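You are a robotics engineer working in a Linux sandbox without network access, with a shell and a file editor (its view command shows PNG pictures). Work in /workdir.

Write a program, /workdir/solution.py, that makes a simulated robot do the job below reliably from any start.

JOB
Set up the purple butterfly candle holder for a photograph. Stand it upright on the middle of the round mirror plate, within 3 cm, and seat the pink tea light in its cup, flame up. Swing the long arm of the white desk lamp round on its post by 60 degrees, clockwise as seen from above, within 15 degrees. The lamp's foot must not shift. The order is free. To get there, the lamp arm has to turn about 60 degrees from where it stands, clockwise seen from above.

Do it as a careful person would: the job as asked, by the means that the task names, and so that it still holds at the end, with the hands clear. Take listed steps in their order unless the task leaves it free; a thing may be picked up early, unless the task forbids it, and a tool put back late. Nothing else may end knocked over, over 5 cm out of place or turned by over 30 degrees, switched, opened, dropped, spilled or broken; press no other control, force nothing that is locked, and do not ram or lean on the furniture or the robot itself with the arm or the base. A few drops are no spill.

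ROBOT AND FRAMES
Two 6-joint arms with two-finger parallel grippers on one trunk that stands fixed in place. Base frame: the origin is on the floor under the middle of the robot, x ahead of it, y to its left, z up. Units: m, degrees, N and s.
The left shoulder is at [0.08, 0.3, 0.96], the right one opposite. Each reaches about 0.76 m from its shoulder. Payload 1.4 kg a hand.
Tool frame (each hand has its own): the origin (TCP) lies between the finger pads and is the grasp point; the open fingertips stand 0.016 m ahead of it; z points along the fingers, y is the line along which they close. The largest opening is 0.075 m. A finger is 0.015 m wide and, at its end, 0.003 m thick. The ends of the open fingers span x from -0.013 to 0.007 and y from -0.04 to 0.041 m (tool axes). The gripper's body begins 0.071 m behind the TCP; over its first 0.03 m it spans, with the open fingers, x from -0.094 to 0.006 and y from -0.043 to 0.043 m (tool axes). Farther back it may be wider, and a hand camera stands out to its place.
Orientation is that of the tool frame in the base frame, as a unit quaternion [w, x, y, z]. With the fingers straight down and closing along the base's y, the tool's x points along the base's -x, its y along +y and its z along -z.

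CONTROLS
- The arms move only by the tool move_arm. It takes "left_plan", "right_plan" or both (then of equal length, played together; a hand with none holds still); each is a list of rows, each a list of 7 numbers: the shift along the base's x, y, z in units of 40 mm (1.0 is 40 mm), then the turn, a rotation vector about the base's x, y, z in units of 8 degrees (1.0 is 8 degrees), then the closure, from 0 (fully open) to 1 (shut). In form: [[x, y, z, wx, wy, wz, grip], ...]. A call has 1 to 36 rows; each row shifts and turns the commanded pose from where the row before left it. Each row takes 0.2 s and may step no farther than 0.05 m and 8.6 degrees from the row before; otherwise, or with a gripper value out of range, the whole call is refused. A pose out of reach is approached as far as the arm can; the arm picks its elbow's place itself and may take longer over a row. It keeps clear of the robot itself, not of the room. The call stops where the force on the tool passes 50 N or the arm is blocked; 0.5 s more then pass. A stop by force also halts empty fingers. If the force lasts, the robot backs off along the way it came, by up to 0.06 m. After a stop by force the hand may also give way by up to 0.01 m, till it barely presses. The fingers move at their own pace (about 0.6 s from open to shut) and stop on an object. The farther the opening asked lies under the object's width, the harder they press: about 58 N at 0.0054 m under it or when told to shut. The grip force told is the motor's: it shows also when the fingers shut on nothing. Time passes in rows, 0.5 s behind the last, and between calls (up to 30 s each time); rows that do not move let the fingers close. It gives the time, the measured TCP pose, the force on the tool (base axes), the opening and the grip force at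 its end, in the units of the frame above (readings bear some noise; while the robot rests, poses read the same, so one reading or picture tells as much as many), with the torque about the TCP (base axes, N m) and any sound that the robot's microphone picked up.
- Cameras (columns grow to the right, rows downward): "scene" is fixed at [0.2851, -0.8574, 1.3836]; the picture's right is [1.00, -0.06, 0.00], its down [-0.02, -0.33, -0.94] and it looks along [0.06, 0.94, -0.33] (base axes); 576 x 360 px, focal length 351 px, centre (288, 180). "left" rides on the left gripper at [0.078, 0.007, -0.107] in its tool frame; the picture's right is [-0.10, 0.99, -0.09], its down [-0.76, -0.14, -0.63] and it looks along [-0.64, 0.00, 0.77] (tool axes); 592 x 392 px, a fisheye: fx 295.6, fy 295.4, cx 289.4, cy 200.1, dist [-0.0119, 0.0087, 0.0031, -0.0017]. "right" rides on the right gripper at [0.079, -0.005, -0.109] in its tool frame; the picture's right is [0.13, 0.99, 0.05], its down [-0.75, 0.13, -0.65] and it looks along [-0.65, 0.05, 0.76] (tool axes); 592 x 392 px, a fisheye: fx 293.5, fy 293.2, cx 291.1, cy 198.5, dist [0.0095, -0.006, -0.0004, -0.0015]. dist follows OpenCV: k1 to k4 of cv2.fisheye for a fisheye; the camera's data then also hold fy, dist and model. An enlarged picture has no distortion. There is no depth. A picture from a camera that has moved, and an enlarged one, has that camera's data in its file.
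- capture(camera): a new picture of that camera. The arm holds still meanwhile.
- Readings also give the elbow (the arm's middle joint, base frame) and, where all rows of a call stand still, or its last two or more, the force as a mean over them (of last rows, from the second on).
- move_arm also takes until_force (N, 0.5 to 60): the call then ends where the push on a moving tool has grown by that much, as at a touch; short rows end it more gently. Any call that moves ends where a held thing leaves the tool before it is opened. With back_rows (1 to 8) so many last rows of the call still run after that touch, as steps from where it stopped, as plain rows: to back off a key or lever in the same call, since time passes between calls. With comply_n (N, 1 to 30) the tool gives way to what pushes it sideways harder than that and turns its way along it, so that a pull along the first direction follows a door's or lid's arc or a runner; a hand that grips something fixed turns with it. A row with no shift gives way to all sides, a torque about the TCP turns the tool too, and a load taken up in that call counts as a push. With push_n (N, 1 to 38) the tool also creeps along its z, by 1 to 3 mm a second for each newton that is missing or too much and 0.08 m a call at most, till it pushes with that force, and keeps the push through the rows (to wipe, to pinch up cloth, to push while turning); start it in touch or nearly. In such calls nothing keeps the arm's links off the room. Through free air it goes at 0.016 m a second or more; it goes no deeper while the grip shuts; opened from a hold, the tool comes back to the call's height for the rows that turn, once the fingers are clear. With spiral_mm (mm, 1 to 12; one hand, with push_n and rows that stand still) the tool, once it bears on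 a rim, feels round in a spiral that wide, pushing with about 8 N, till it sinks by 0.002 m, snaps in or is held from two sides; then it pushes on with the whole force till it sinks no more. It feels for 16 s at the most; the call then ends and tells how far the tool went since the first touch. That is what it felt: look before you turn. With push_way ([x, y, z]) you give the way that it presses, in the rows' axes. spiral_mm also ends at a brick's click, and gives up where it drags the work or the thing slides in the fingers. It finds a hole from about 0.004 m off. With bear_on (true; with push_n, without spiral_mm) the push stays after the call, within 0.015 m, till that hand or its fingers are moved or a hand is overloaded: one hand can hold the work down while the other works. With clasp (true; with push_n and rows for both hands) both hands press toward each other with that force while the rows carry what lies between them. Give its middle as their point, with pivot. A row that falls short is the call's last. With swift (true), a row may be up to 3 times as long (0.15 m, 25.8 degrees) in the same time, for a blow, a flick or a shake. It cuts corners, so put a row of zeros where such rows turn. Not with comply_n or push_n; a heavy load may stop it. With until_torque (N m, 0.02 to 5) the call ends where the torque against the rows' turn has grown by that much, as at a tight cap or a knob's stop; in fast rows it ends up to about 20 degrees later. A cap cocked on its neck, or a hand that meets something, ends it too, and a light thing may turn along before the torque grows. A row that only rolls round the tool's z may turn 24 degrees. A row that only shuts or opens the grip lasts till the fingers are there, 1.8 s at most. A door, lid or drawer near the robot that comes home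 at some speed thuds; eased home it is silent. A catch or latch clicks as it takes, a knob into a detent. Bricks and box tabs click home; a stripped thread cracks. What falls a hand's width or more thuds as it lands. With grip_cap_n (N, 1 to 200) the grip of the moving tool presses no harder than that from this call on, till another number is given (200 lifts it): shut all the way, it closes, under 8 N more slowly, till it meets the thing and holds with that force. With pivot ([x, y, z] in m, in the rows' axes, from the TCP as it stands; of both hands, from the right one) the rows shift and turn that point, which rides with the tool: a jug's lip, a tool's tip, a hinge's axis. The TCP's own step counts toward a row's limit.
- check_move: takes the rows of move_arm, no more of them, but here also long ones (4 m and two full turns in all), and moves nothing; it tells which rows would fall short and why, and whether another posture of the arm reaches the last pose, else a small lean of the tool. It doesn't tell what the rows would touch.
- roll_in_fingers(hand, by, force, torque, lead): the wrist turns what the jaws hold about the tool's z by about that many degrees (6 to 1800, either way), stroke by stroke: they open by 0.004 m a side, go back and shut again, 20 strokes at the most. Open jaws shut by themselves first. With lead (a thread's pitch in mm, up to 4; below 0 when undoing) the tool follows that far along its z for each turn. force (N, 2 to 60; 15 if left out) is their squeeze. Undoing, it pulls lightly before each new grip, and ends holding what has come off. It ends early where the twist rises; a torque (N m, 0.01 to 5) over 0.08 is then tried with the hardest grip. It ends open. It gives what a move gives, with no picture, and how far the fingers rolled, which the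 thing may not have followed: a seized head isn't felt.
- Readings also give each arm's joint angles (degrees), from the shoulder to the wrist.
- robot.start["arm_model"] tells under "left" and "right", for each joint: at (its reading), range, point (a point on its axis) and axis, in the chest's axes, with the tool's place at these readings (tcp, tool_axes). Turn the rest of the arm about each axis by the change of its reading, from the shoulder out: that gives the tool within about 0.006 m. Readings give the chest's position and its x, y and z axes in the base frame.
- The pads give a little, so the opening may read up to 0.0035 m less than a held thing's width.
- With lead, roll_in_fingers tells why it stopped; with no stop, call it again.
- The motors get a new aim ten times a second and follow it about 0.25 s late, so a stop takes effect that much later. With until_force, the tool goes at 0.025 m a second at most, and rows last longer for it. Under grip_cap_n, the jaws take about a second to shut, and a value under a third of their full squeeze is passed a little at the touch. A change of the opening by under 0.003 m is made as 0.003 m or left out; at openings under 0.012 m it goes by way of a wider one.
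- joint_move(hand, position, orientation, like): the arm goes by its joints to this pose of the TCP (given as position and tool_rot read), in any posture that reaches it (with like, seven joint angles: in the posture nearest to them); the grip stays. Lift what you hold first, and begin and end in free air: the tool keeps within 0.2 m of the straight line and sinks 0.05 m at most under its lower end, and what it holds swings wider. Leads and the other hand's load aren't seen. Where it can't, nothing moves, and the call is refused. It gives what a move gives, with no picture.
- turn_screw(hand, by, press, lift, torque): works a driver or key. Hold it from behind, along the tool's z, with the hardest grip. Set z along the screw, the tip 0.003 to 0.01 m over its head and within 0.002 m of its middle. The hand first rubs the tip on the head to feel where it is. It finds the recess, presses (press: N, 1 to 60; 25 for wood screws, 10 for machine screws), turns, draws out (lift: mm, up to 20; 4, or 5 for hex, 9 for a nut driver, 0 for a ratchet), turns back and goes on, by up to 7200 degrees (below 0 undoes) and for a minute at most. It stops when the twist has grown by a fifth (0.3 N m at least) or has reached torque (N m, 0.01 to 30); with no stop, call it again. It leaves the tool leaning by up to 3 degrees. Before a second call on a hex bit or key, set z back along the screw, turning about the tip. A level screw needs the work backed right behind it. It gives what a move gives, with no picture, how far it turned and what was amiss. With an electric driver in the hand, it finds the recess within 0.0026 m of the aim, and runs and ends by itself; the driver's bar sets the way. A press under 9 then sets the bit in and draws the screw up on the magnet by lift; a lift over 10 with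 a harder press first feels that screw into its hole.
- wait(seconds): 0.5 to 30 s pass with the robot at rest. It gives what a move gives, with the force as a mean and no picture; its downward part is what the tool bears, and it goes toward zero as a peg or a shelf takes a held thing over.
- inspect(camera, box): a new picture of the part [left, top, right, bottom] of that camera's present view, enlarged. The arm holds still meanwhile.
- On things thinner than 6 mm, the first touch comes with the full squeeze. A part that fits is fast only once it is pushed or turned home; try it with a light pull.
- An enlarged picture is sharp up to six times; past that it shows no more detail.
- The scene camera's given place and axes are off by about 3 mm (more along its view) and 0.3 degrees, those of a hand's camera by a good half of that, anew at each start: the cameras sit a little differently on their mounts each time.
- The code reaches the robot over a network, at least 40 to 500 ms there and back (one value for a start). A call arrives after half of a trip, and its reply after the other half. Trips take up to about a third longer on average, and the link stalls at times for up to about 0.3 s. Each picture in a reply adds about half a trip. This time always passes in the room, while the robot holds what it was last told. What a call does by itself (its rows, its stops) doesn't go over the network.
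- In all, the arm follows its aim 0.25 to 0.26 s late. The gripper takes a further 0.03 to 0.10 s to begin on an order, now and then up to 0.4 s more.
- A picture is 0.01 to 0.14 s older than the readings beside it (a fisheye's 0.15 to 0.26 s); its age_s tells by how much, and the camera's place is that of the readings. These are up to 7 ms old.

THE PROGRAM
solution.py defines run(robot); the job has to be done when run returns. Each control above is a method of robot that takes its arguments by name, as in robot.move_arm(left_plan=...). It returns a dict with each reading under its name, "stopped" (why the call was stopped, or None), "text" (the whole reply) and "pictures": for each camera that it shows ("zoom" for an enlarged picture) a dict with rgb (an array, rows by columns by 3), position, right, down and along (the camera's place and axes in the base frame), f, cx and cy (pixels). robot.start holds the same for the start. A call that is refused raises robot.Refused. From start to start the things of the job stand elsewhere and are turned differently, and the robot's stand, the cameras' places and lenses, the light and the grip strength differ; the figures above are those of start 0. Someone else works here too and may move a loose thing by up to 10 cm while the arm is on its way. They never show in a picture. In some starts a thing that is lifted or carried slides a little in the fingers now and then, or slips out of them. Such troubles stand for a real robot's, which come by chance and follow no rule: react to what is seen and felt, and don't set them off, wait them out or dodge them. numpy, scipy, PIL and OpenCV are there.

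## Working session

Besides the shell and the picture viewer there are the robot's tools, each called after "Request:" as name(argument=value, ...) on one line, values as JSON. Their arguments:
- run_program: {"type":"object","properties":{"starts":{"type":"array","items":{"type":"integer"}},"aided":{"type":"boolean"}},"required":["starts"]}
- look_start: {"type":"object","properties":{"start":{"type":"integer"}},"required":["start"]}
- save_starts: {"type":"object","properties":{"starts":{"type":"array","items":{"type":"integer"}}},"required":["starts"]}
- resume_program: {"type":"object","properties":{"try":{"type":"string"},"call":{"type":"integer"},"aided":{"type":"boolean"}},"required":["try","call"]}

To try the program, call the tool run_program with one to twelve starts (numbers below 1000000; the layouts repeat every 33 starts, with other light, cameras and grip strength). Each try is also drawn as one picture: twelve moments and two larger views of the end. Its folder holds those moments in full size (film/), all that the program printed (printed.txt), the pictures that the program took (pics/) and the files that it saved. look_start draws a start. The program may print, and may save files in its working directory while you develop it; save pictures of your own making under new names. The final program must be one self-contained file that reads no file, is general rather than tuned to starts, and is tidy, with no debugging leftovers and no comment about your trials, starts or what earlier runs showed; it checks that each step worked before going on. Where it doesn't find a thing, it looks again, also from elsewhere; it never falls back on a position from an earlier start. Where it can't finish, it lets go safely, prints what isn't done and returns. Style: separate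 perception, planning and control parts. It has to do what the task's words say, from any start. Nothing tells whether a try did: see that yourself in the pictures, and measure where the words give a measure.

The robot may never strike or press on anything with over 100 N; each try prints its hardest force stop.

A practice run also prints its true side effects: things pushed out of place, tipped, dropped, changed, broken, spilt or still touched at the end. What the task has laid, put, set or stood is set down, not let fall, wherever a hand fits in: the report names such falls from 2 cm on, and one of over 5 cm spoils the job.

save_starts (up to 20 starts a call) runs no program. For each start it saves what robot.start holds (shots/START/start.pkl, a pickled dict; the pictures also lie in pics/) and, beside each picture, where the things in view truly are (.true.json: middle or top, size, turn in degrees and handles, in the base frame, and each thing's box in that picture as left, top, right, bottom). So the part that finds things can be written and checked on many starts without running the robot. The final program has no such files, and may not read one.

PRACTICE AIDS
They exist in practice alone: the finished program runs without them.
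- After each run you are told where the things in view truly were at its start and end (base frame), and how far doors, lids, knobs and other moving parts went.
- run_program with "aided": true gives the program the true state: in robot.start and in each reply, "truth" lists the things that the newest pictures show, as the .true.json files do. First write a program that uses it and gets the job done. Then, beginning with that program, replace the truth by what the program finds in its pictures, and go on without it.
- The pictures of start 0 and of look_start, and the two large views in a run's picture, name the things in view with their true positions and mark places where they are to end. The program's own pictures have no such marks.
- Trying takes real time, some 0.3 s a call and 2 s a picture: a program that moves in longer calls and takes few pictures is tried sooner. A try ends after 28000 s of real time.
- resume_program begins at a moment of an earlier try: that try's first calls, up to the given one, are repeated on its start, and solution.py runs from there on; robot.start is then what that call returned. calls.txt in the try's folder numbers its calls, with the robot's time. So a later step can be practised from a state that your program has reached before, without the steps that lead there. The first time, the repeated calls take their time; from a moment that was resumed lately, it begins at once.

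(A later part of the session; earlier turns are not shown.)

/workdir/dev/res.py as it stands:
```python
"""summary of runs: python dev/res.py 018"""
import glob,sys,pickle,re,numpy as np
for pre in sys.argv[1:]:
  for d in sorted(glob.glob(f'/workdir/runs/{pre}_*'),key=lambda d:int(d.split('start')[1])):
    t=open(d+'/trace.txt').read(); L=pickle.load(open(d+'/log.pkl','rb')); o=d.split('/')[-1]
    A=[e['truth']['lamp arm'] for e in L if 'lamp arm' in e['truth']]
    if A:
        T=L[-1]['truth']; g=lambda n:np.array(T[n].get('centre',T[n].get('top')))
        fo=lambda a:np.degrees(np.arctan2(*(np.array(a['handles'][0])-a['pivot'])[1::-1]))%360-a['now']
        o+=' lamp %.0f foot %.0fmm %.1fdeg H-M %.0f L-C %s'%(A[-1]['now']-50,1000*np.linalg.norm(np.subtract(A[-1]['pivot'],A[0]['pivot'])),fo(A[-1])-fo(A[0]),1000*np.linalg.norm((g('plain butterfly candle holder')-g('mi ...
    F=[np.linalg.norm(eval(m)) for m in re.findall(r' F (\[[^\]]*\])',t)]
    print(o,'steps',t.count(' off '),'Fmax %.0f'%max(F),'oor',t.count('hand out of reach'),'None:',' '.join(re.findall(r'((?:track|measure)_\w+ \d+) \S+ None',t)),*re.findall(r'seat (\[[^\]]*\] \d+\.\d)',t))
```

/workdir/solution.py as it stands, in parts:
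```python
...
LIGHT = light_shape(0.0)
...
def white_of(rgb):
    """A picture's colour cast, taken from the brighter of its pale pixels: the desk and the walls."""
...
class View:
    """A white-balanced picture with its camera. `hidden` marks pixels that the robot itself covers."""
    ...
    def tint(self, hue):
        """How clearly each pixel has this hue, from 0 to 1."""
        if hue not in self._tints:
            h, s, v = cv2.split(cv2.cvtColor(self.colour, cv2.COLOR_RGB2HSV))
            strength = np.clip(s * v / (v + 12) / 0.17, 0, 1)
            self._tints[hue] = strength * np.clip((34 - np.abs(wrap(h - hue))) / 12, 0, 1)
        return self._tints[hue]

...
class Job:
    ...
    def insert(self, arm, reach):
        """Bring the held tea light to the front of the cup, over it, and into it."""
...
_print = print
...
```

Request:
run_program(starts=[149,152,154,158,160,163,142,143,144,150,156], aided=false)

```text
start 149: the program ran to its end; ended at 208 s after 111 calls; force stops 0; side effects: none; picture: runs/023_start149/film.png
truly, at the start (base frame, m): plain butterfly candle holder middle [0.33, -0.212, 0.811], turned -79.0 degrees; mirror candle plate top [0.307, 0.005, 0.761], turned 173.0 degrees; pink battery tea light middle [0.314, 0.136, 0.776], turned -162.0 degrees; plain holder cup top [0.338, -0.21, 0.762], turned -71.0 degrees; lamp arm middle [0.68, -0.118, 1.169], turned to 50.0 degrees (shut -60.0, open 60.0); hot glue stick middle [0.469, 0.31, 0.761], turned 123.0 degrees; hot glue stick middle [0.543, 0.223, 0.87], turned -36.0 degrees; glue gun switch middle [0.559, 0.211, 0.891], slid to 0.0 (shut 0.0, open 0.007); cordless glue gun middle [0.59, 0.189, 0.823], turned -36.0 degrees; hot glue stick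 middle [0.54, 0.374, 0.761], turned 132.0 degrees; glue gun trigger middle [0.575, 0.2, 0.835], slid to -0.0 (shut 0.0, open 0.008); silicone glue mat middle [0.608, 0.221, 0.758], turned -134.0 degrees; glue gun charger cord middle [0.618, -0.19, 0.766]; glue gun charger middle [0.537, -0.077, 0.768], turned -66.0 degrees; hot glue stick middle [0.449, -0.035, 0.763], turned -104.0 degrees; hot glue stick middle [0.438, -0.03, 0.763], turned -104.0 degrees
truly, at the end (base frame, m): plain butterfly candle holder middle [0.302, 0.005, 0.814], turned -91.0 degrees; mirror candle plate top [0.307, 0.005, 0.761], turned 173.0 degrees; pink battery tea light middle [0.31, 0.005, 0.783], turned -176.0 degrees; plain holder cup top [0.31, 0.005, 0.765], turned -83.0 degrees; lamp arm middle [0.678, 0.108, 1.169], turned to -10.8 degrees (shut -60.0, open 60.0); hot glue stick middle [0.469, 0.31, 0.761], turned 123.0 degrees; hot glue stick middle [0.543, 0.223, 0.87], turned -36.0 degrees; glue gun switch middle [0.559, 0.211, 0.891], slid to 0.0 (shut 0.0, open 0.007); hot glue stick middle [0.54, 0.374, 0.761], turned 132.0 degrees; glue gun trigger middle [0.575, 0.2, 0.835], slid to -0.0 (shut 0.0, open 0.008); cordless glue gun middle [0.59, 0.189, 0.823], turned -36.0 degrees; mirror candle plate middle [0.307, 0.005, 0.759], turned 173.0 degrees; hot glue stick middle [0.426, -0.025, 0.763], turned -104.0 degrees; hot glue stick middle [0.438, -0.03, 0.763], turned -104.0 degrees; hot glue stick middle [0.449, -0.035, 0.763], turned -104.0 degrees; glue stick tray middle [0.439, -0.029, 0.766], turned -104.0 degrees
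truly, parts that move: lamp arm turns from -60 (shut) to 60 (open) degrees: 50 at the start, -10.8 to 50 on the way, -10.8 at the end; glue gun switch slides from 0 (shut) to 7 (open) mm: 0 at the start, 0 to 0 on the way, 0 at the end; glue gun trigger slides from 0 (shut) to 8 (open) mm: -0 at the start, -0 to -0 on the way, -0 at the end; spray paint button slides from 0 (shut) to 2 (open) mm: -0 at the start, -0 to -0 on the way, -0 at the end
All done.

start 152: the program ran to its end; ended at 221 s after 126 calls; force stops 0; side effects: none; picture: runs/023_start152/film.png
truly, at the start (base frame, m): plain butterfly candle holder middle [0.276, -0.21, 0.816], turned -101.0 degrees; mirror candle plate top [0.295, 0.023, 0.765], turned -92.0 degrees; pink battery tea light middle [0.323, 0.28, 0.78], turned 130.0 degrees; plain holder cup top [0.284, -0.211, 0.766], turned -93.0 degrees; lamp arm middle [0.669, -0.109, 1.174], turned to 50.0 degrees (shut -60.0, open 60.0); hot glue stick middle [0.425, 0.29, 0.765], turned 109.0 degrees; hot glue stick middle [0.51, 0.242, 0.875], turned -37.0 degrees; hot glue stick middle [0.461, 0.313, 0.766], turned 129.0 degrees; cordless glue gun middle [0.557, 0.207, 0.827], turned -37.0 degrees; glue gun trigger middle [0.542, 0.218, 0.84], slid to -0.0 (shut 0.0, open 0.008); silicone glue mat middle [0.575, 0.238, 0.763], turned -134.0 degrees; glue gun charger cord middle [0.609, -0.182, 0.771]; hot glue stick middle [0.443, -0.026, 0.767], turned -88.0 degrees; hot glue stick middle [0.456, -0.028, 0.767], turned -88.0 degrees; hot glue stick middle [0.468, -0.03, 0.767], turned -88.0 degrees; glue stick tray middle [0.457, -0.026, 0.77], turned -88.0 degrees
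truly, at the end (base frame, m): plain butterfly candle holder middle [0.291, 0.023, 0.819], turned -91.0 degrees; mirror candle plate top [0.295, 0.023, 0.765], turned -92.0 degrees; pink battery tea light middle [0.299, 0.023, 0.787], turned -125.0 degrees; plain holder cup top [0.299, 0.023, 0.769], turned -83.0 degrees; lamp arm middle [0.654, 0.111, 1.174], turned to -9.1 degrees (shut -60.0, open 60.0); hot glue stick middle [0.425, 0.29, 0.765], turned 109.0 degrees; hot glue stick middle [0.51, 0.242, 0.875], turned -37.0 degrees; glue gun switch middle [0.526, 0.23, 0.895], slid to 0.0 (shut 0.0, open 0.007); hot glue stick middle [0.461, 0.313, 0.766], turned 129.0 degrees; glue gun trigger middle [0.542, 0.218, 0.84], slid to -0.0 (shut 0.0, open 0.008); cordless glue gun middle [0.557, 0.207, 0.827], turned -37.0 degrees; mirror candle plate middle [0.295, 0.023, 0.763], turned -92.0 degrees; silicone glue mat middle [0.575, 0.238, 0.763], turned -134.0 degrees; hot glue stick middle [0.443, -0.026, 0.767], turned -88.0 degrees; hot glue stick middle [0.456, -0.028, 0.767], turned -88.0 degrees; glue stick tray middle [0.457, -0.026, 0.77], turned -88.0 degrees
truly, parts that move: lamp arm turns from -60 (shut) to 60 (open) degrees: 50 at the start, -9.1 to 50 on the way, -9.1 at the end; glue gun trigger slides from 0 (shut) to 8 (open) mm: -0 at the start, -0 to -0 on the way, -0 at the end; glue gun switch slides from 0 (shut) to 7 (open) mm: 0 at the start, 0 to 0 on the way, 0 at the end
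Setback: the light isn't where it was.
All done.

start 154: the program ran to its end; ended at 176 s after 106 calls; force stops 0; side effects: none; picture: runs/023_start154/film.png
truly, at the start (base frame, m): plain butterfly candle holder middle [0.346, -0.233, 0.82], turned -98.0 degrees; mirror candle plate top [0.33, 0.012, 0.769], turned 96.0 degrees; pink battery tea light middle [0.394, 0.162, 0.785], turned -157.0 degrees; plain holder cup top [0.354, -0.234, 0.77], turned -90.0 degrees; lamp arm middle [0.695, -0.13, 1.178], turned to 50.0 degrees (shut -60.0, open 60.0); hot glue stick middle [0.48, 0.332, 0.77], turned 71.0 degrees; hot glue stick middle [0.55, 0.342, 0.771], turned 86.0 degrees; hot glue stick middle [0.566, 0.13, 0.879], turned 7.0 degrees; glue gun switch middle [0.586, 0.132, 0.899], slid to 0.0 (shut 0.0, open 0.007); cordless glue gun middle [0.623, 0.137, 0.832], turned 7.0 degrees; glue gun trigger middle [0.605, 0.135, 0.844], slid to -0.0 (shut 0.0, open 0.008); glue gun charger cord middle [0.63, -0.208, 0.775]; glue gun charger middle [0.544, -0.098, 0.777], turned -69.0 degrees; silicone glue mat middle [0.616, 0.173, 0.767], turned -91.0 degrees; hot glue stick middle [0.443, -0.043, 0.772], turned -87.0 degrees; hot glue stick middle [0.455, -0.044, 0.772], turned -87.0 degrees
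truly, at the end (base frame, m): plain butterfly candle holder middle [0.327, 0.011, 0.823], turned -90.0 degrees; mirror candle plate top [0.33, 0.012, 0.769], turned 96.0 degrees; pink battery tea light middle [0.335, 0.01, 0.792], turned 160.0 degrees; plain holder cup top [0.335, 0.011, 0.773], turned -82.0 degrees; lamp arm middle [0.685, 0.096, 1.178], turned to -10.7 degrees (shut -60.0, open 60.0); hot glue stick middle [0.48, 0.332, 0.77], turned 71.0 degrees; hot glue stick middle [0.55, 0.342, 0.771], turned 86.0 degrees; hot glue stick middle [0.566, 0.13, 0.879], turned 7.0 degrees; mirror candle plate middle [0.33, 0.012, 0.768], turned 96.0 degrees; hot glue stick middle [0.443, -0.043, 0.772], turned -87.0 degrees; hot glue stick middle [0.455, -0.044, 0.772], turned -87.0 degrees; glue stick tray middle [0.456, -0.042, 0.775], turned -87.0 degrees; hot glue stick middle [0.466, -0.045, 0.772], turned -87.0 degrees; glue gun trigger middle [0.605, 0.135, 0.844], slid to -0.0 (shut 0.0, open 0.008); cordless glue gun middle [0.623, 0.137, 0.832], turned 7.0 degrees
truly, parts that move: lamp arm turns from -60 (shut) to 60 (open) degrees: 50 at the start, -10.7 to 50 on the way, -10.7 at the end; glue gun switch slides from 0 (shut) to 7 (open) mm: 0 at the start, 0 to 0 on the way, 0 at the end; glue gun trigger slides from 0 (shut) to 8 (open) mm: -0 at the start, -0 to -0 on the way, -0 at the end; spray paint button slides from 0 (shut) to 2 (open) mm: -0 at the start, -0 to -0 on the way, -0 at the end
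All done.

start 158: the program ran to its end; ended at 240 s after 130 calls; force stops 0; side effects: none; picture: runs/023_start158/film.png
truly, at the start (base frame, m): plain butterfly candle holder middle [0.254, -0.141, 0.806], turned -70.0 degrees; mirror candle plate top [0.354, 0.034, 0.756], turned -143.0 degrees; pink battery tea light middle [0.365, 0.148, 0.771], turned -92.0 degrees; plain holder cup top [0.262, -0.138, 0.757], turned -62.0 degrees; lamp arm middle [0.731, -0.088, 1.165], turned to 50.0 degrees (shut -60.0, open 60.0); hot glue stick middle [0.479, 0.364, 0.756], turned 114.0 degrees; hot glue stick middle [0.595, 0.367, 0.758], turned 152.0 degrees; hot glue stick middle [0.629, 0.16, 0.865], turned 55.0 degrees; glue gun switch middle [0.641, 0.177, 0.886], slid to 0.0 (shut 0.0, open 0.007); silicone glue mat middle [0.63, 0.226, 0.753], turned -42.0 degrees; glue gun trigger middle [0.652, 0.193, 0.83], slid to -0.0 (shut 0.0, open 0.008); cordless glue gun middle [0.662, 0.208, 0.818], turned 55.0 degrees; mirror candle plate middle [0.354, 0.034, 0.754], turned -143.0 degrees; hot glue stick middle [0.458, -0.029, 0.758], turned -84.0 degrees; hot glue stick middle [0.469, -0.03, 0.758], turned -84.0 degrees; glue stick tray middle [0.47, -0.028, 0.762], turned -84.0 degrees
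truly, at the end (base frame, m): plain butterfly candle holder middle [0.35, 0.035, 0.809], turned -105.0 degrees; mirror candle plate top [0.354, 0.034, 0.756], turned -143.0 degrees; pink battery tea light middle [0.358, 0.033, 0.778], turned -152.0 degrees; plain holder cup top [0.358, 0.033, 0.76], turned -97.0 degrees; lamp arm middle [0.71, 0.132, 1.165], turned to -9.1 degrees (shut -60.0, open 60.0); hot glue stick middle [0.479, 0.364, 0.756], turned 114.0 degrees; mirror candle plate middle [0.354, 0.034, 0.754], turned -143.0 degrees; hot glue stick middle [0.595, 0.367, 0.758], turned 152.0 degrees; glue gun switch middle [0.641, 0.177, 0.886], slid to 0.0 (shut 0.0, open 0.007); hot glue stick middle [0.629, 0.16, 0.865], turned 55.0 degrees; hot glue stick middle [0.458, -0.029, 0.758], turned -84.0 degrees
truly, parts that move: lamp arm turns from -60 (shut) to 60 (open) degrees: 50 at the start, -9.1 to 50 on the way, -9.1 at the end; glue gun switch slides from 0 (shut) to 7 (open) mm: 0 at the start, 0 to 0 on the way, 0 at the end; glue gun trigger slides from 0 (shut) to 8 (open) mm: -0 at the start, -0 to -0 on the way, -0 at the end
All done.

start 160: the program ran to its end; ended at 203 s after 134 calls; force stops 0; side effects: none; picture: runs/023_start160/film.png
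truly, at the start (base frame, m): plain butterfly candle holder middle [0.373, -0.11, 0.808], turned -97.0 degrees; mirror candle plate top [0.358, 0.025, 0.757], turned 113.0 degrees; pink battery tea light middle [0.404, 0.231, 0.773], turned -122.0 degrees; plain holder cup top [0.381, -0.111, 0.758], turned -89.0 degrees; lamp arm middle [0.766, -0.049, 1.166], turned to 50.0 degrees (shut -60.0, open 60.0); hot glue stick middle [0.485, 0.348, 0.758], turned 171.0 degrees; hot glue stick middle [0.598, 0.228, 0.867], turned 3.0 degrees; hot glue stick middle [0.569, 0.379, 0.759], turned 135.0 degrees; glue gun switch middle [0.618, 0.229, 0.887], slid to 0.0 (shut 0.0, open 0.007); cordless glue gun middle [0.656, 0.231, 0.82], turned 3.0 degrees; glue gun trigger middle [0.638, 0.23, 0.832], slid to -0.0 (shut 0.0, open 0.008); silicone glue mat middle [0.651, 0.267, 0.755], turned -94.0 degrees; mirror candle plate middle [0.358, 0.025, 0.756], turned 113.0 degrees; hot glue stick middle [0.51, -0.014, 0.76], turned -75.0 degrees; hot glue stick middle [0.522, -0.013, 0.76], turned -75.0 degrees; glue stick tray middle [0.522, -0.01, 0.763], turned -75.0 degrees
truly, at the end (base frame, m): plain butterfly candle holder middle [0.354, 0.025, 0.811], turned -74.0 degrees; mirror candle plate top [0.358, 0.025, 0.757], turned 113.0 degrees; pink battery tea light middle [0.362, 0.028, 0.78], turned -153.0 degrees; plain holder cup top [0.362, 0.028, 0.761], turned -66.0 degrees; lamp arm middle [0.732, 0.174, 1.166], turned to -10.5 degrees (shut -60.0, open 60.0); hot glue stick middle [0.485, 0.348, 0.758], turned 171.0 degrees; hot glue stick middle [0.598, 0.228, 0.867], turned 3.0 degrees; hot glue stick middle [0.569, 0.379, 0.759], turned 135.0 degrees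; mirror candle plate middle [0.358, 0.025, 0.756], turned 113.0 degrees
truly, parts that move: lamp arm turns from -60 (shut) to 60 (open) degrees: 50 at the start, -10.5 to 50 on the way, -10.5 at the end; glue gun switch slides from 0 (shut) to 7 (open) mm: 0 at the start, 0 to 0 on the way, 0 at the end; glue gun trigger slides from 0 (shut) to 8 (open) mm: -0 at the start, -0 to -0 on the way, -0 at the end
All done.

start 163: the program ran to its end; ended at 239 s after 124 calls; force stops 0; side effects: none; picture: runs/023_start163/film.png
truly, at the start (base frame, m): plain butterfly candle holder middle [0.229, -0.159, 0.807], turned -96.0 degrees; mirror candle plate top [0.3, -0.003, 0.757], turned 90.0 degrees; pink battery tea light middle [0.379, 0.194, 0.772], turned -61.0 degrees; plain holder cup top [0.237, -0.16, 0.758], turned -88.0 degrees; lamp arm middle [0.66, -0.159, 1.166], turned to 50.0 degrees (shut -60.0, open 60.0); hot glue stick middle [0.491, 0.251, 0.758], turned 128.0 degrees; hot glue stick middle [0.516, 0.319, 0.757], turned 100.0 degrees; hot glue stick middle [0.405, -0.116, 0.759], turned -77.0 degrees; hot glue stick middle [0.417, -0.115, 0.759], turned -77.0 degrees; hot glue stick middle [0.428, -0.114, 0.759], turned -77.0 degrees; glue stick tray middle [0.417, -0.113, 0.763], turned -77.0 degrees; glue gun charger cord middle [0.61, -0.223, 0.762]; glue gun switch middle [0.559, 0.093, 0.887], slid to 0.0 (shut 0.0, open 0.007); hot glue stick middle [0.543, 0.081, 0.866], turned 37.0 degrees; silicone glue mat middle [0.564, 0.143, 0.754], turned -61.0 degrees; cordless glue gun middle [0.589, 0.116, 0.819], turned 37.0 degrees
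truly, at the end (base frame, m): plain butterfly candle holder middle [0.292, -0.007, 0.81], turned -74.0 degrees; mirror candle plate top [0.3, -0.003, 0.757], turned 90.0 degrees; pink battery tea light middle [0.3, -0.005, 0.779], turned -44.0 degrees; plain holder cup top [0.299, -0.005, 0.761], turned -66.0 degrees; lamp arm middle [0.657, 0.065, 1.166], turned to -10.0 degrees (shut -60.0, open 60.0); hot glue stick middle [0.491, 0.251, 0.758], turned 128.0 degrees; hot glue stick middle [0.516, 0.319, 0.757], turned 100.0 degrees; hot glue stick middle [0.405, -0.116, 0.759], turned -77.0 degrees; hot glue stick middle [0.417, -0.115, 0.759], turned -77.0 degrees; glue stick tray middle [0.417, -0.113, 0.763], turned -77.0 degrees; hot glue stick middle [0.428, -0.114, 0.759], turned -77.0 degrees; hot glue stick middle [0.543, 0.081, 0.866], turned 37.0 degrees; mirror candle plate middle [0.3, -0.003, 0.755], turned 90.0 degrees; cordless glue gun middle [0.589, 0.116, 0.819], turned 37.0 degrees; jewelled butterfly candle holder middle [0.581, 0.495, 0.772], turned 132.0 degrees; silicone glue mat middle [0.564, 0.143, 0.754], turned -61.0 degrees
truly, parts that move: lamp arm turns from -60 (shut) to 60 (open) degrees: 50 at the start, -10 to 50 on the way, -10 at the end; glue gun switch slides from 0 (shut) to 7 (open) mm: 0 at the start, 0 to 0 on the way, 0 at the end; glue gun trigger slides from 0 (shut) to 8 (open) mm: -0 at the start, -0 to -0 on the way, -0 at the end; spray paint button slides from 0 (shut) to 2 (open) mm: -0 at the start, -0 to -0 on the way, -0 at the end
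All done.

start 142: the program ran to its end; ended at 221 s after 115 calls; force stops 0; side effects: none; picture: runs/023_start142/film.png
truly, at the start (base frame, m): plain butterfly candle holder middle [0.234, -0.216, 0.811], turned -104.0 degrees; mirror candle plate top [0.241, 0.079, 0.76], turned -136.0 degrees; pink battery tea light middle [0.409, 0.256, 0.775], turned -29.0 degrees; plain holder cup top [0.242, -0.218, 0.761], turned -96.0 degrees; lamp arm middle [0.665, -0.119, 1.169], turned to 50.0 degrees (shut -60.0, open 60.0); hot glue stick middle [0.516, 0.356, 0.761], turned 130.0 degrees; glue gun switch middle [0.557, 0.183, 0.89], slid to 0.0 (shut 0.0, open 0.007); hot glue stick middle [0.542, 0.375, 0.761], turned 144.0 degrees; cordless glue gun middle [0.594, 0.174, 0.822], turned -15.0 degrees; glue gun trigger middle [0.576, 0.178, 0.835], slid to -0.0 (shut 0.0, open 0.008); silicone glue mat middle [0.6, 0.21, 0.758], turned -112.0 degrees; glue gun charger cord middle [0.612, -0.182, 0.766]; glue gun charger plug middle [0.674, -0.243, 0.769], turned -94.0 degrees; mirror candle plate middle [0.241, 0.079, 0.758], turned -136.0 degrees; hot glue stick middle [0.436, -0.012, 0.762], turned -98.0 degrees; hot glue stick middle [0.424, -0.008, 0.762], turned -98.0 degrees
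truly, at the end (base frame, m): plain butterfly candle holder middle [0.237, 0.08, 0.814], turned -89.0 degrees; mirror candle plate top [0.24, 0.079, 0.76], turned -136.0 degrees; pink battery tea light middle [0.245, 0.081, 0.782], turned -89.0 degrees; plain holder cup top [0.245, 0.08, 0.764], turned -81.0 degrees; lamp arm middle [0.663, 0.102, 1.169], turned to -9.3 degrees (shut -60.0, open 60.0); hot glue stick middle [0.538, 0.188, 0.87], turned -15.0 degrees; mirror candle plate middle [0.24, 0.079, 0.758], turned -136.0 degrees; hot glue stick middle [0.516, 0.356, 0.761], turned 130.0 degrees; hot glue stick middle [0.542, 0.375, 0.761], turned 144.0 degrees; glue gun trigger middle [0.576, 0.178, 0.835], slid to -0.0 (shut 0.0, open 0.008); cordless glue gun middle [0.594, 0.174, 0.822], turned -15.0 degrees; hot glue stick middle [0.412, -0.004, 0.762], turned -98.0 degrees; hot glue stick middle [0.424, -0.008, 0.762], turned -98.0 degrees; hot glue stick middle [0.436, -0.012, 0.762], turned -98.0 degrees; glue stick tray middle [0.425, -0.006, 0.765], turned -98.0 degrees
truly, parts that move: lamp arm turns from -60 (shut) to 60 (open) degrees: 50 at the start, -9.3 to 50 on the way, -9.3 at the end; glue gun switch slides from 0 (shut) to 7 (open) mm: 0 at the start, 0 to 0 on the way, 0 at the end; glue gun trigger slides from 0 (shut) to 8 (open) mm: -0 at the start, -0 to -0 on the way, -0 at the end; spray paint button slides from 0 (shut) to 2 (open) mm: -0 at the start, -0 to -0 on the way, -0 at the end
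All done.

start 143: the program ran to its end; ended at 262 s after 142 calls; force stops 0; side effects: none; picture: runs/023_start143/film.png
truly, at the start (base frame, m): plain butterfly candle holder middle [0.309, -0.166, 0.813], turned -75.0 degrees; mirror candle plate top [0.224, 0.031, 0.762], turned 144.0 degrees; pink battery tea light middle [0.198, 0.205, 0.778], turned -119.0 degrees; plain holder cup top [0.317, -0.163, 0.763], turned -67.0 degrees; lamp arm middle [0.654, -0.173, 1.171], turned to 50.0 degrees (shut -60.0, open 60.0); hot glue stick middle [0.482, 0.299, 0.763], turned 143.0 degrees; hot glue stick middle [0.466, 0.247, 0.764], turned 114.0 degrees; glue gun charger middle [0.508, -0.164, 0.77], turned -43.0 degrees; glue gun charger cord middle [0.606, -0.248, 0.768]; hot glue stick middle [0.389, -0.078, 0.765], turned -63.0 degrees; hot glue stick middle [0.4, -0.075, 0.765], turned -63.0 degrees; glue stick tray middle [0.4, -0.073, 0.769], turned -63.0 degrees; hot glue stick middle [0.412, -0.071, 0.765], turned -63.0 degrees; silicone glue mat middle [0.511, 0.107, 0.76], turned -72.0 degrees; glue gun switch middle [0.496, 0.059, 0.892], slid to 0.0 (shut 0.0, open 0.007); hot glue stick middle [0.478, 0.051, 0.872], turned 26.0 degrees
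truly, at the end (base frame, m): plain butterfly candle holder middle [0.219, 0.03, 0.816], turned -91.0 degrees; mirror candle plate top [0.224, 0.031, 0.762], turned 144.0 degrees; pink battery tea light middle [0.198, 0.205, 0.778], turned -119.0 degrees; plain holder cup top [0.227, 0.03, 0.766], turned -83.0 degrees; lamp arm middle [0.647, 0.047, 1.171], turned to -9.1 degrees (shut -60.0, open 60.0); hot glue stick middle [0.466, 0.247, 0.764], turned 114.0 degrees; hot glue stick middle [0.482, 0.299, 0.763], turned 143.0 degrees; hot glue stick middle [0.389, -0.078, 0.765], turned -63.0 degrees; hot glue stick middle [0.4, -0.075, 0.765], turned -63.0 degrees; glue stick tray middle [0.4, -0.073, 0.769], turned -63.0 degrees; mirror candle plate middle [0.224, 0.031, 0.761], turned 144.0 degrees; glue gun charger middle [0.508, -0.164, 0.77], turned -43.0 degrees; hot glue stick middle [0.412, -0.071, 0.765], turned -63.0 degrees; hot glue stick middle [0.478, 0.051, 0.872], turned 26.0 degrees; jewelled butterfly candle holder middle [0.557, 0.476, 0.778], turned 143.0 degrees; cordless glue gun middle [0.53, 0.076, 0.825], turned 26.0 degrees
truly, parts that move: lamp arm turns from -60 (shut) to 60 (open) degrees: 50 at the start, -9.1 to 50 on the way, -9.1 at the end; glue gun switch slides from 0 (shut) to 7 (open) mm: 0 at the start, 0 to 0 on the way, 0 at the end; glue gun trigger slides from 0 (shut) to 8 (open) mm: -0 at the start, -0 to -0 on the way, -0 at the end; spray paint button slides from 0 (shut) to 2 (open) mm: -0 at the start, -0 to -0 on the way, -0 at the end
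Setback: the light isn't where it was.
Setback: the light isn't where it was.
Setback: the light isn't where it was.
Setback: the light isn't where it was.
Setback: the light isn't where it was.
Setback: the light isn't where it was.
Not done: seating the tea light.

start 144: the program ran to its end; ended at 221 s after 126 calls; force stops 0; side effects: none; picture: runs/023_start144/film.png
truly, at the start (base frame, m): plain butterfly candle holder middle [0.341, -0.179, 0.806], turned -100.0 degrees; mirror candle plate top [0.246, 0.026, 0.755], turned -174.0 degrees; pink battery tea light middle [0.248, 0.215, 0.771], turned -72.0 degrees; plain holder cup top [0.349, -0.181, 0.756], turned -92.0 degrees; lamp arm middle [0.675, 0.008, 1.164], turned to 50.0 degrees (shut -60.0, open 60.0); hot glue stick middle [0.503, 0.251, 0.865], turned 49.0 degrees; glue gun switch middle [0.516, 0.266, 0.885], slid to 0.0 (shut 0.0, open 0.007); glue gun trigger middle [0.529, 0.281, 0.83], slid to -0.0 (shut 0.0, open 0.008); cordless glue gun middle [0.541, 0.295, 0.818], turned 49.0 degrees; hot glue stick middle [0.391, 0.378, 0.757], turned 79.0 degrees; silicone glue mat middle [0.512, 0.316, 0.753], turned -49.0 degrees; hot glue stick middle [0.463, 0.443, 0.757], turned 113.0 degrees; hot glue stick middle [0.403, 0.113, 0.758], turned -140.0 degrees; hot glue stick middle [0.41, 0.101, 0.758], turned -140.0 degrees; glue stick tray middle [0.412, 0.102, 0.761], turned -140.0 degrees; hot glue stick middle [0.417, 0.09, 0.758], turned -140.0 degrees
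truly, at the end (base frame, m): plain butterfly candle holder middle [0.242, 0.023, 0.809], turned -92.0 degrees; mirror candle plate top [0.246, 0.026, 0.755], turned -174.0 degrees; pink battery tea light middle [0.249, 0.024, 0.778], turned -57.0 degrees; plain holder cup top [0.25, 0.023, 0.759], turned -84.0 degrees; lamp arm middle [0.635, 0.227, 1.164], turned to -9.7 degrees (shut -60.0, open 60.0); hot glue stick middle [0.391, 0.378, 0.757], turned 79.0 degrees; glue gun switch middle [0.516, 0.266, 0.885], slid to 0.0 (shut 0.0, open 0.007); hot glue stick middle [0.503, 0.251, 0.865], turned 49.0 degrees; glue gun trigger middle [0.529, 0.281, 0.83], slid to -0.0 (shut 0.0, open 0.008); cordless glue gun middle [0.541, 0.295, 0.818], turned 49.0 degrees; hot glue stick middle [0.463, 0.443, 0.757], turned 113.0 degrees; hot glue stick middle [0.403, 0.113, 0.758], turned -140.0 degrees; silicone glue mat middle [0.512, 0.316, 0.753], turned -49.0 degrees; hot glue stick middle [0.41, 0.101, 0.758], turned -140.0 degrees; glue stick tray middle [0.412, 0.102, 0.761], turned -140.0 degrees; hot glue stick middle [0.417, 0.09, 0.758], turned -140.0 degrees
truly, parts that move: lamp arm turns from -60 (shut) to 60 (open) degrees: 50 at the start, -9.7 to 50 on the way, -9.7 at the end; glue gun switch slides from 0 (shut) to 7 (open) mm: 0 at the start, 0 to 0 on the way, 0 at the end; glue gun trigger slides from 0 (shut) to 8 (open) mm: -0 at the start, -0 to -0 on the way, -0 at the end
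All done.

start 150: the program ran to its end; ended at 297 s after 178 calls; force stops 0; side effects: none; picture: runs/023_start150/film.png
truly, at the start (base frame, m): plain butterfly candle holder middle [0.494, -0.238, 0.812], turned -83.0 degrees; mirror candle plate top [0.396, -0.026, 0.762], turned 122.0 degrees; pink battery tea light middle [0.419, 0.232, 0.777], turned 43.0 degrees; plain holder cup top [0.502, -0.237, 0.763], turned -75.0 degrees; lamp arm middle [0.738, -0.154, 1.171], turned to 50.0 degrees (shut -60.0, open 60.0); hot glue stick middle [0.549, 0.245, 0.763], turned 137.0 degrees; hot glue stick middle [0.57, 0.133, 0.871], turned -14.0 degrees; hot glue stick middle [0.617, 0.28, 0.764], turned 80.0 degrees; glue gun switch middle [0.589, 0.128, 0.892], slid to 0.0 (shut 0.0, open 0.007); hot glue stick middle [0.502, -0.078, 0.764], turned -96.0 degrees; cordless glue gun middle [0.626, 0.119, 0.824], turned -14.0 degrees; hot glue stick middle [0.514, -0.081, 0.764], turned -96.0 degrees; glue gun trigger middle [0.608, 0.124, 0.836], slid to -0.0 (shut 0.0, open 0.008); glue stick tray middle [0.515, -0.079, 0.768], turned -96.0 degrees; hot glue stick middle [0.526, -0.085, 0.764], turned -96.0 degrees; silicone glue mat middle [0.631, 0.155, 0.759], turned -111.0 degrees
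truly, at the end (base frame, m): plain butterfly candle holder middle [0.396, -0.027, 0.815], turned -105.0 degrees; mirror candle plate top [0.396, -0.026, 0.762], turned 122.0 degrees; pink battery tea light middle [0.403, -0.03, 0.784], turned -25.0 degrees; plain holder cup top [0.404, -0.029, 0.766], turned -97.0 degrees; lamp arm middle [0.735, 0.068, 1.171], turned to -9.4 degrees (shut -60.0, open 60.0); hot glue stick middle [0.549, 0.245, 0.763], turned 137.0 degrees; hot glue stick middle [0.57, 0.133, 0.871], turned -14.0 degrees; mirror candle plate middle [0.396, -0.026, 0.76], turned 122.0 degrees; hot glue stick middle [0.502, -0.078, 0.764], turned -96.0 degrees; hot glue stick middle [0.514, -0.081, 0.764], turned -96.0 degrees; glue stick tray middle [0.515, -0.079, 0.768], turned -96.0 degrees; hot glue stick middle [0.617, 0.28, 0.764], turned 80.0 degrees; hot glue stick middle [0.526, -0.085, 0.764], turned -96.0 degrees
truly, parts that move: lamp arm turns from -60 (shut) to 60 (open) degrees: 50 at the start, -9.4 to 50 on the way, -9.4 at the end; glue gun switch slides from 0 (shut) to 7 (open) mm: 0 at the start, 0 to 0 on the way, 0 at the end; glue gun trigger slides from 0 (shut) to 8 (open) mm: -0 at the start, -0 to -0 on the way, -0 at the end; spray paint button slides from 0 (shut) to 2 (open) mm: -0 at the start, -0 to -0 on the way, -0 at the end
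Setback: the light isn't where it was.
Setback: the light isn't found.
All done.

start 156: the program ran to its end; ended at 166 s after 101 calls; force stops 0; side effects: none; picture: runs/023_start156/film.png
truly, at the start (base frame, m): plain butterfly candle holder middle [0.281, -0.038, 0.813], turned -69.0 degrees; mirror candle plate top [0.225, 0.124, 0.763], turned -19.0 degrees; pink battery tea light middle [0.248, 0.284, 0.778], turned 146.0 degrees; plain holder cup top [0.288, -0.035, 0.764], turned -61.0 degrees; lamp arm middle [0.678, 0.014, 1.171], turned to 50.0 degrees (shut -60.0, open 60.0); hot glue stick middle [0.46, 0.307, 0.872], turned -20.0 degrees; glue gun switch middle [0.479, 0.3, 0.893], slid to 0.0 (shut 0.0, open 0.007); glue gun trigger middle [0.497, 0.294, 0.837], slid to -0.0 (shut 0.0, open 0.008); cordless glue gun middle [0.515, 0.288, 0.825], turned -20.0 degrees; hot glue stick middle [0.417, 0.393, 0.764], turned 133.0 degrees; silicone glue mat middle [0.523, 0.323, 0.76], turned -117.0 degrees; hot glue stick middle [0.474, 0.466, 0.764], turned 142.0 degrees; mirror candle plate middle [0.225, 0.124, 0.761], turned -19.0 degrees; hot glue stick middle [0.428, 0.039, 0.765], turned -57.0 degrees; glue stick tray middle [0.416, 0.036, 0.769], turned -57.0 degrees; hot glue stick middle [0.416, 0.034, 0.765], turned -57.0 degrees
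truly, at the end (base frame, m): plain butterfly candle holder middle [0.223, 0.131, 0.816], turned -88.0 degrees; mirror candle plate top [0.225, 0.124, 0.763], turned -19.0 degrees; pink battery tea light middle [0.23, 0.13, 0.785], turned 160.0 degrees; plain holder cup top [0.231, 0.131, 0.767], turned -80.0 degrees; lamp arm middle [0.633, 0.229, 1.171], turned to -8.8 degrees (shut -60.0, open 60.0); hot glue stick middle [0.46, 0.307, 0.872], turned -20.0 degrees; glue gun switch middle [0.479, 0.3, 0.893], slid to 0.0 (shut 0.0, open 0.007); hot glue stick middle [0.417, 0.393, 0.764], turned 133.0 degrees; glue gun trigger middle [0.497, 0.294, 0.837], slid to -0.0 (shut 0.0, open 0.008); cordless glue gun middle [0.515, 0.288, 0.825], turned -20.0 degrees; mirror candle plate middle [0.225, 0.124, 0.761], turned -19.0 degrees; hot glue stick middle [0.474, 0.466, 0.764], turned 142.0 degrees; silicone glue mat middle [0.523, 0.323, 0.76], turned -117.0 degrees; glue stick tray middle [0.416, 0.036, 0.769], turned -57.0 degrees; hot glue stick middle [0.404, 0.028, 0.765], turned -57.0 degrees; hot glue stick middle [0.416, 0.034, 0.765], turned -57.0 degrees
truly, parts that move: lamp arm turns from -60 (shut) to 60 (open) degrees: 50 at the start, -8.8 to 50 on the way, -8.8 at the end; glue gun switch slides from 0 (shut) to 7 (open) mm: 0 at the start, 0 to 0 on the way, 0 at the end; glue gun trigger slides from 0 (shut) to 8 (open) mm: -0 at the start, -0 to -0 on the way, -0 at the end; spray paint button slides from 0 (shut) to 2 (open) mm: -0 at the start, -0 to -0 on the way, -0 at the end
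All done.
```

```bash
cd /workdir && python dev/res.py 023; cat dev/tr.py | head -20; grep -nE "light|Setback" runs/023_start143/trace.txt | grep -vE "#[0-9]+ [lr] " | cut -c1-170 | head -40
```

```text
023_start142 steps 10 Fmax 7 oor 0 None: 
023_start143 steps 0 Fmax 6 oor 0 None: track_light 22 track_light 30 track_light 38 track_light 46 track_light 54 track_light 62
023_start144 steps 19 Fmax 8 oor 1 None: 
023_start149 steps 11 Fmax 9 oor 0 None: 
023_start150 steps 9 Fmax 12 oor 0 None: track_light 23
023_start152 steps 9 Fmax 8 oor 0 None: track_light 25
023_start154 steps 8 Fmax 11 oor 0 None: 
023_start156 steps 7 Fmax 10 oor 0 None: 
023_start158 steps 20 Fmax 11 oor 0 None: 
023_start160 steps 14 Fmax 14 oor 0 None: 
023_start163 steps 18 Fmax 6 oor 0 None: 
"""compact trace: python dev/tr.py run [from_clock] [to_clock]  (with true changes of the things)"""
import sys,re,pickle,numpy as np
run='/workdir/runs/'+sys.argv[1]; a=float(sys.argv[2]) if len(sys.argv)>2 else 0; b=float(sys.argv[3]) if len(sys.argv)>3 else 1e9
L=pickle.load(open(run+'/log.pkl','rb')); last={}
N={'plain butterfly candle holder':'H','pink battery tea light':'L','mirror candle plate':'M','cordless glue gun':'G'}
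for l in open(run+'/trace.txt'):
    try: t=float(l[:5])
    except: continue
    l=re.sub(r'(stand_holder|seat_light|swing_lamp|__enter__|__exit__|close_view|measure)>','',l.rstrip()); l=l.replace('>follow','').replace('>enlarge','')
    l=re.sub(r'\s+',' ',l).replace('[ ','[').replace(' ]',']'); l=re.sub(r"\{'camera': '(.)[a-z]*'[^}]*\}",r'\1',l)
    m=re.search(r'pic (\d+)',l)
    if m:
        for n,k in N.items():
            T=L[int(m.group(1))]['truth'].get(n)
            if not T: continue
            c=np.array(T.get('centre',T.get('top')))*1000
            if k not in last or np.abs(c-last[k]).max()>2.5: l+=' TRUE %s %s y%s t%s'%(k,c.astype(int),T['yaw']+90*(k=='H'),T.get('tilt')); last[k]=c
        if 'TRUE' not in l: continue
    l=re.sub(r' F \[([^\]]*)\]',lambda m:(' F[%s]'%m.group(1) if np.linalg.norm(eval(m.group(1)))>9 else ''),l); l=re.sub(r' w (\S+) \S+',lambda m:' w%.0f'%(1000*float(m.group(1))),l)
    if a<=t<=b: print(l[:230])
11:   10      find_light 2 0.1s [197.2 203.5 756.3] yaw -0.0 tilt 2.4 sup 0.89 len 0.12
15:   10      find_light 3 0.1s [184.3 217.  752.7] yaw -0.1 tilt 5.0 sup 0.61 len 0.16
53:   78      plan_light left lean 5 yaws 0 -45 hover 0 cost 5.3 goal [223.8  26.  766.4] yaw -45.0 tilt 0.0
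54:   78      plan_light left lean 12 yaws 0 -30 hover 0 cost 2.8 goal [225.1  27.7 766.4] yaw -30.0 tilt 0.0
55:   78      plan_light left lean 5 yaws 0 -15 hover 0 cost 2.8 goal [225.9  29.6 766.4] yaw -15.0 tilt 0.0
56:   78      plan_light left lean 12 yaws 0 0 hover 0 cost 2.3 goal [226.2  31.7 766.4] yaw 0.0 tilt 0.0
57:   78      plan_light left lean 5 yaws 0 15 hover 0 cost 2.8 goal [225.9  33.7 766.4] yaw 15.0 tilt 0.0
58:   78      plan_light left lean 12 yaws 0 30 hover 0 cost 2.3 goal [225.1  35.7 766.4] yaw 30.0 tilt 0.0
59:   78      plan_light left lean 12 yaws 0 45 hover 0 cost 2.4 goal [223.8  37.3 766.4] yaw 45.0 tilt 0.0
60:   78      plan_light left lean 12 yaws 0 55 hover 0 cost 3.2 goal [222.2  38.6 766.4] yaw 60.0 tilt 0.0
61:   78      plan_light left lean 12 yaws 0 55 hover 0 cost 5.6 goal [220.3  39.4 766.4] yaw 75.0 tilt 0.0
66:   89      plan_light left lean 5 yaws 0 -45 hover 0 cost 5.0 goal [220.7  30.6 766. ] yaw -45.0 tilt 0.0
67:   89      plan_light left lean 12 yaws 0 -30 hover 0 cost 2.3 goal [222.   32.2 766. ] yaw -30.0 tilt 0.0
68:   89      plan_light left lean 5 yaws 0 -15 hover 0 cost 2.7 goal [222.8  34.2 766. ] yaw -15.0 tilt 0.0
69:   89      plan_light left lean 12 yaws 0 0 hover 0 cost 2.3 goal [223.1  36.2 766. ] yaw 0.0 tilt 0.0
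70:   89      plan_light left lean 5 yaws 0 15 hover 0 cost 2.7 goal [222.8  38.3 766. ] yaw 15.0 tilt 0.0
71:   89      plan_light left lean 12 yaws 0 30 hover 0 cost 2.3 goal [222.   40.2 766. ] yaw 30.0 tilt 0.0
72:   89      plan_light left lean 12 yaws 0 45 hover 0 cost 2.6 goal [220.7  41.9 766. ] yaw 45.0 tilt 0.0
73:   89      plan_light left lean 12 yaws 0 50 hover 0 cost 3.8 goal [219.1  43.2 766. ] yaw 60.0 tilt 0.0
74:   89      plan_light left lean 12 yaws 0 55 hover 0 cost 6.5 goal [217.2  44.  766. ] yaw 75.0 tilt 0.0
116:  127      plan_light left lean 12 yaws 0 -1 hover 0 cost 2.6 goal [219.   32.1 769.5] yaw -0.9 tilt 0.0
119:  138 #65 pic 21 {'camera': 'left'} attempt>seat_light>approach>locate>view
120:  138      find_light 21 0.2s None
121:  138 #66 pic 22 {'camera': 'left', 'box': [275, 60, 359, 146]} attempt>seat_light>approach>locate>measure>close_view>enlarge
122:  138      track_light 22 0.2s None
123:  138 PRINT Setback: the light isn't where it was. 
128:  144      find_light 23 0.2s [194.5 208.  756. ] yaw -0.1 tilt 4.8 sup 0.74 len 0.13
132:  144      find_light 24 0.1s [191.8 213.1 752.8] yaw -0.1 tilt 3.5 sup 0.64 len 0.17
146:  153      plan_light left lean 12 yaws 0 -1 hover 0 cost 2.6 goal [221.2  29.4 768.4] yaw -1.4 tilt 0.0
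148:  158 #78 pic 29 {'camera': 'left'} attempt>seat_light>approach>locate>view
149:  158      find_light 29 0.2s None
150:  158 #79 pic 30 {'camera': 'left', 'box': [278, 54, 363, 141]} attempt>seat_light>approach>locate>measure>close_view>enlarge
151:  158      track_light 30 0.1s None
152:  158 PRINT Setback: the light isn't where it was. 
157:  165      find_light 31 0.2s [195.5 209.1 753.5] yaw -0.1 tilt 4.6 sup 0.88 len 0.17
161:  165      find_light 32 0.1s [192.6 208.1 757.5] yaw -0.0 tilt 2.7 sup 0.65 len 0.17
175:  174      plan_light left lean 12 yaws 0 -1 hover 0 cost 2.3 goal [221.6  29.9 768.4] yaw -1.4 tilt 0.0
177:  179 #91 pic 37 {'camera': 'left'} attempt>seat_light>approach>locate>view
178:  179      find_light 37 0.3s None
179:  179 #92 pic 38 {'camera': 'left', 'box': [277, 55, 362, 142]} attempt>seat_light>approach>locate>measure>close_view>enlarge
```

```bash
cd /workdir && for s in 150 152; do echo == $s; grep -E "_light|Setback|is_seated" runs/023_start$s/trace.txt | grep -vE "#[0-9]+ " | cut -c1-150 | head -40; done
```

```text
== 150
   10      find_light 2 0.2s [418.9 234.9 750.3] yaw -0.0 tilt 0.5 sup 0.78 len 0.20
   10      find_light 3 0.1s [444.3 239.1 750.6] yaw 0.0 tilt 1.7 sup 0.72 len 0.18
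   80      plan_light None
   80      plan_light None
   80      plan_light None
   80      plan_light None
   80      plan_light None
   80      plan_light None
   80      plan_light left lean 5 yaws 15 35 hover 0 cost 3.8 goal [402.8 -23.2 762.6] yaw 30.0 tilt 0.0
   80      plan_light left lean 12 yaws 15 50 hover 0 cost 2.2 goal [401.5 -21.5 762.6] yaw 45.0 tilt 0.0
   80      plan_light left lean 12 yaws 15 60 hover 0 cost 1.5 goal [399.8 -20.3 762.6] yaw 60.0 tilt 0.0
   80      plan_light left lean 12 yaws 15 70 hover 0 cost 1.9 goal [397.9 -19.5 762.6] yaw 75.0 tilt 0.0
   80      plan_light left lean 12 yaws 15 70 hover 0 cost 4.0 goal [395.8 -19.2 762.6] yaw 90.0 tilt 0.0
   80      plan_light None
   88      plan_light None
   88      plan_light None
   88      plan_light None
   88      plan_light None
   88      plan_light None
   88      plan_light left lean -2 yaws 15 15 hover 0 cost 9.6 goal [402.6 -20.6 766.8] yaw 15.0 tilt 0.0
   88      plan_light left lean 5 yaws 15 30 hover 0 cost 4.1 goal [401.8 -18.7 766.8] yaw 30.0 tilt 0.0
   88      plan_light left lean 12 yaws 15 50 hover 0 cost 2.6 goal [400.6 -17.  766.8] yaw 45.0 tilt 0.0
   88      plan_light left lean 12 yaws 15 60 hover 0 cost 1.9 goal [398.9 -15.7 766.8] yaw 60.0 tilt 0.0
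   88      plan_light left lean 12 yaws 15 70 hover 0 cost 2.2 goal [397.  -14.9 766.8] yaw 75.0 tilt 0.0
   88      plan_light left lean 12 yaws 15 70 hover 0 cost 4.3 goal [394.9 -14.7 766.8] yaw 90.0 tilt 0.0
   88      plan_light None
  121      is_seated 20 0.0s False
  121      plan_light left lean 12 yaws 15 60 hover 0 cost 1.9 goal [393.7 -16.3 767.7] yaw 60.4 tilt 0.0
  132      find_light 21 0.1s [423.  232.3 750. ] yaw 0.0 tilt 2.9 sup 0.79 len 0.21
  132      track_light 22 0.1s [418.5 232.1 759.8] yaw 0.0 tilt 0.5 sup 0.98 len 0.25
  137      track_light 23 0.1s None
  142 PRINT Setback: the light isn't where it was. 
  148      find_light 24 0.1s None
  148      find_light 25 0.1s [489.4 294.8 749.3] yaw -0.0 tilt 0.7 sup 0.67 len 0.17
  158      is_seated 29 0.0s False
  158      plan_light left lean 12 yaws 45 61 hover 0 cost 1.8 goal [391.6 -17.  768.1] yaw 61.0 tilt 0.0
  164      find_light 30 0.1s [479.4 283.8 755.2] yaw -0.0 tilt 1.0 sup 0.78 len 0.20
  164      track_light 31 0.1s [478.3 283.3 758.4] yaw -0.0 tilt 0.6 sup 0.98 len 0.25
  169      track_light 32 0.1s [477.2 283.2 759.1] yaw 0.0 tilt 0.3 sup 0.95 len 0.24
  178      track_light 33 0.1s [477.2 283.4 800.8] yaw 0.1 tilt 1.1 sup 0.85 len 0.20
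== 152
   11      find_light 2 0.1s [319.4 273.1 752.8] yaw 0.0 tilt 1.4 sup 0.79 len 0.21
   11      find_light 3 0.1s [337.4 300.1 756.2] yaw 0.0 tilt 2.6 sup 0.72 len 0.19
   79      plan_light left lean 5 yaws -15 -60 hover 0 cost 1.6 goal [297.9  17.4 768.7] yaw -60.0 tilt 0.0
   79      plan_light left lean 5 yaws -15 -45 hover 0 cost 1.4 goal [299.5  18.6 768.7] yaw -45.0 tilt 0.0
   79      plan_light left lean 5 yaws -15 -30 hover 0 cost 1.4 goal [300.8  20.3 768.7] yaw -30.0 tilt 0.0
   79      plan_light left lean 12 yaws -45 -15 hover 0 cost 1.2 goal [301.6  22.2 768.7] yaw -15.0 tilt 0.0
   79      plan_light left lean 12 yaws -45 0 hover 0 cost 1.3 goal [301.9  24.3 768.7] yaw 0.0 tilt 0.0
   79      plan_light left lean 12 yaws -45 15 hover 0 cost 1.1 goal [301.6  26.4 768.7] yaw 15.0 tilt 0.0
   79      plan_light left lean 12 yaws -45 30 hover 0 cost 1.1 goal [300.8  28.3 768.7] yaw 30.0 tilt 0.0
   79      plan_light left lean 12 yaws -45 45 hover 0 cost 1.1 goal [299.5  30.  768.7] yaw 45.0 tilt 0.0
   79      plan_light left lean 12 yaws -45 60 hover 0 cost 1.1 goal [297.9  31.2 768.7] yaw 60.0 tilt 0.0
   79      plan_light left lean 12 yaws -45 65 hover 0 cost 2.1 goal [295.9  32.  768.7] yaw 75.0 tilt 0.0
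   79      plan_light left lean 12 yaws -45 70 hover 0 cost 6.3 goal [293.9  32.3 768.7] yaw 90.0 tilt 0.0
   79      plan_light None
   88      plan_light left lean 5 yaws -15 -60 hover 0 cost 1.4 goal [288.9  22.8 768.1] yaw -60.0 tilt 0.0
   88      plan_light left lean 5 yaws -15 -45 hover 0 cost 1.4 goal [290.6  24.1 768.1] yaw -45.0 tilt 0.0
   88      plan_light left lean 12 yaws -45 -30 hover 0 cost 1.2 goal [291.8  25.8 768.1] yaw -30.0 tilt 0.0
   88      plan_light left lean 12 yaws -45 -15 hover 0 cost 1.1 goal [292.6  27.7 768.1] yaw -15.0 tilt 0.0
   88      plan_light left lean 12 yaws -45 0 hover 0 cost 1.2 goal [292.9  29.8 768.1] yaw 0.0 tilt 0.0
   88      plan_light left lean 12 yaws -45 15 hover 0 cost 1.1 goal [292.6  31.8 768.1] yaw 15.0 tilt 0.0
   88      plan_light left lean 12 yaws -45 30 hover 0 cost 1.1 goal [291.8  33.8 768.1] yaw 30.0 tilt 0.0
   88      plan_light left lean 12 yaws -45 45 hover 0 cost 1.1 goal [290.6  35.4 768.1] yaw 45.0 tilt 0.0
   88      plan_light left lean 12 yaws -45 60 hover 0 cost 1.1 goal [288.9  36.7 768.1] yaw 60.0 tilt 0.0
   88      plan_light left lean 12 yaws -45 65 hover 0 cost 2.2 goal [287.   37.5 768.1] yaw 75.0 tilt 0.0
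   88      plan_light None
   88      plan_light None
   95      plan_light left lean 5 yaws 45 -60 hover 0 cost 1.5 goal [288.9  22.8 768.1] yaw -60.0 tilt 0.0
   95      plan_light left lean 5 yaws 45 -45 hover 0 cost 1.5 goal [290.6  24.1 768.1] yaw -45.0 tilt 0.0
   95      plan_light left lean 12 yaws 45 -30 hover 0 cost 1.2 goal [291.8  25.8 768.1] yaw -30.0 tilt 0.0
   95      plan_light left lean 12 yaws 45 -15 hover 0 cost 1.1 goal [292.6  27.7 768.1] yaw -15.0 tilt 0.0
   95      plan_light left lean 12 yaws 45 0 hover 0 cost 1.1 goal [292.9  29.8 768.1] yaw 0.0 tilt 0.0
   95      plan_light left lean 12 yaws 45 15 hover 0 cost 1.1 goal [292.6  31.8 768.1] yaw 15.0 tilt 0.0
   95      plan_light left lean 12 yaws 45 30 hover 0 cost 1.1 goal [291.8  33.8 768.1] yaw 30.0 tilt 0.0
   95      plan_light left lean 12 yaws 45 45 hover 0 cost 1.1 goal [290.6  35.4 768.1] yaw 45.0 tilt 0.0
   95      plan_light left lean 12 yaws 45 60 hover 0 cost 1.1 goal [288.9  36.7 768.1] yaw 60.0 tilt 0.0
   95      plan_light left lean 12 yaws 45 65 hover 0 cost 2.2 goal [287.   37.5 768.1] yaw 75.0 tilt 0.0
   95      plan_light None
   95      plan_light None
  133      is_seated 22 0.0s False
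  133      plan_light left lean 12 yaws 45 -0 hover 0 cost 1.5 goal [285.1  26.5 772.6] yaw -0.4 tilt 0.0
```

```bash
cd /workdir && cat > /tmp/v.py <<'EOF'
import pickle,sys,numpy as np,cv2
sys.path.insert(0,'/workdir')
import solution as S
L=pickle.load(open('runs/023_start143/log.pkl','rb'))
rows=[]
for i in (21,22,23,24):
    p=L[i]['pic']; v=S.View(p); rgb=np.asarray(p['rgb'])
    t=(255*v.tint(S.LIGHT.hue)).astype(np.uint8)
    a=cv2.resize(rgb,(480,320)); b=cv2.resize(np.dstack([t]*3),(480,320))
    rows.append(np.vstack([a,b])); S._print(i,S.white_of(rgb))
cv2.imwrite('dev/m.png',np.hstack(rows)[...,::-1])
EOF
python /tmp/v.py
```

```text
21 [1.087 0.978 0.936]
22 [1.022 0.984 0.991]
23 [1.088 0.978 0.934]
24 [1.016 0.994 0.991]
```

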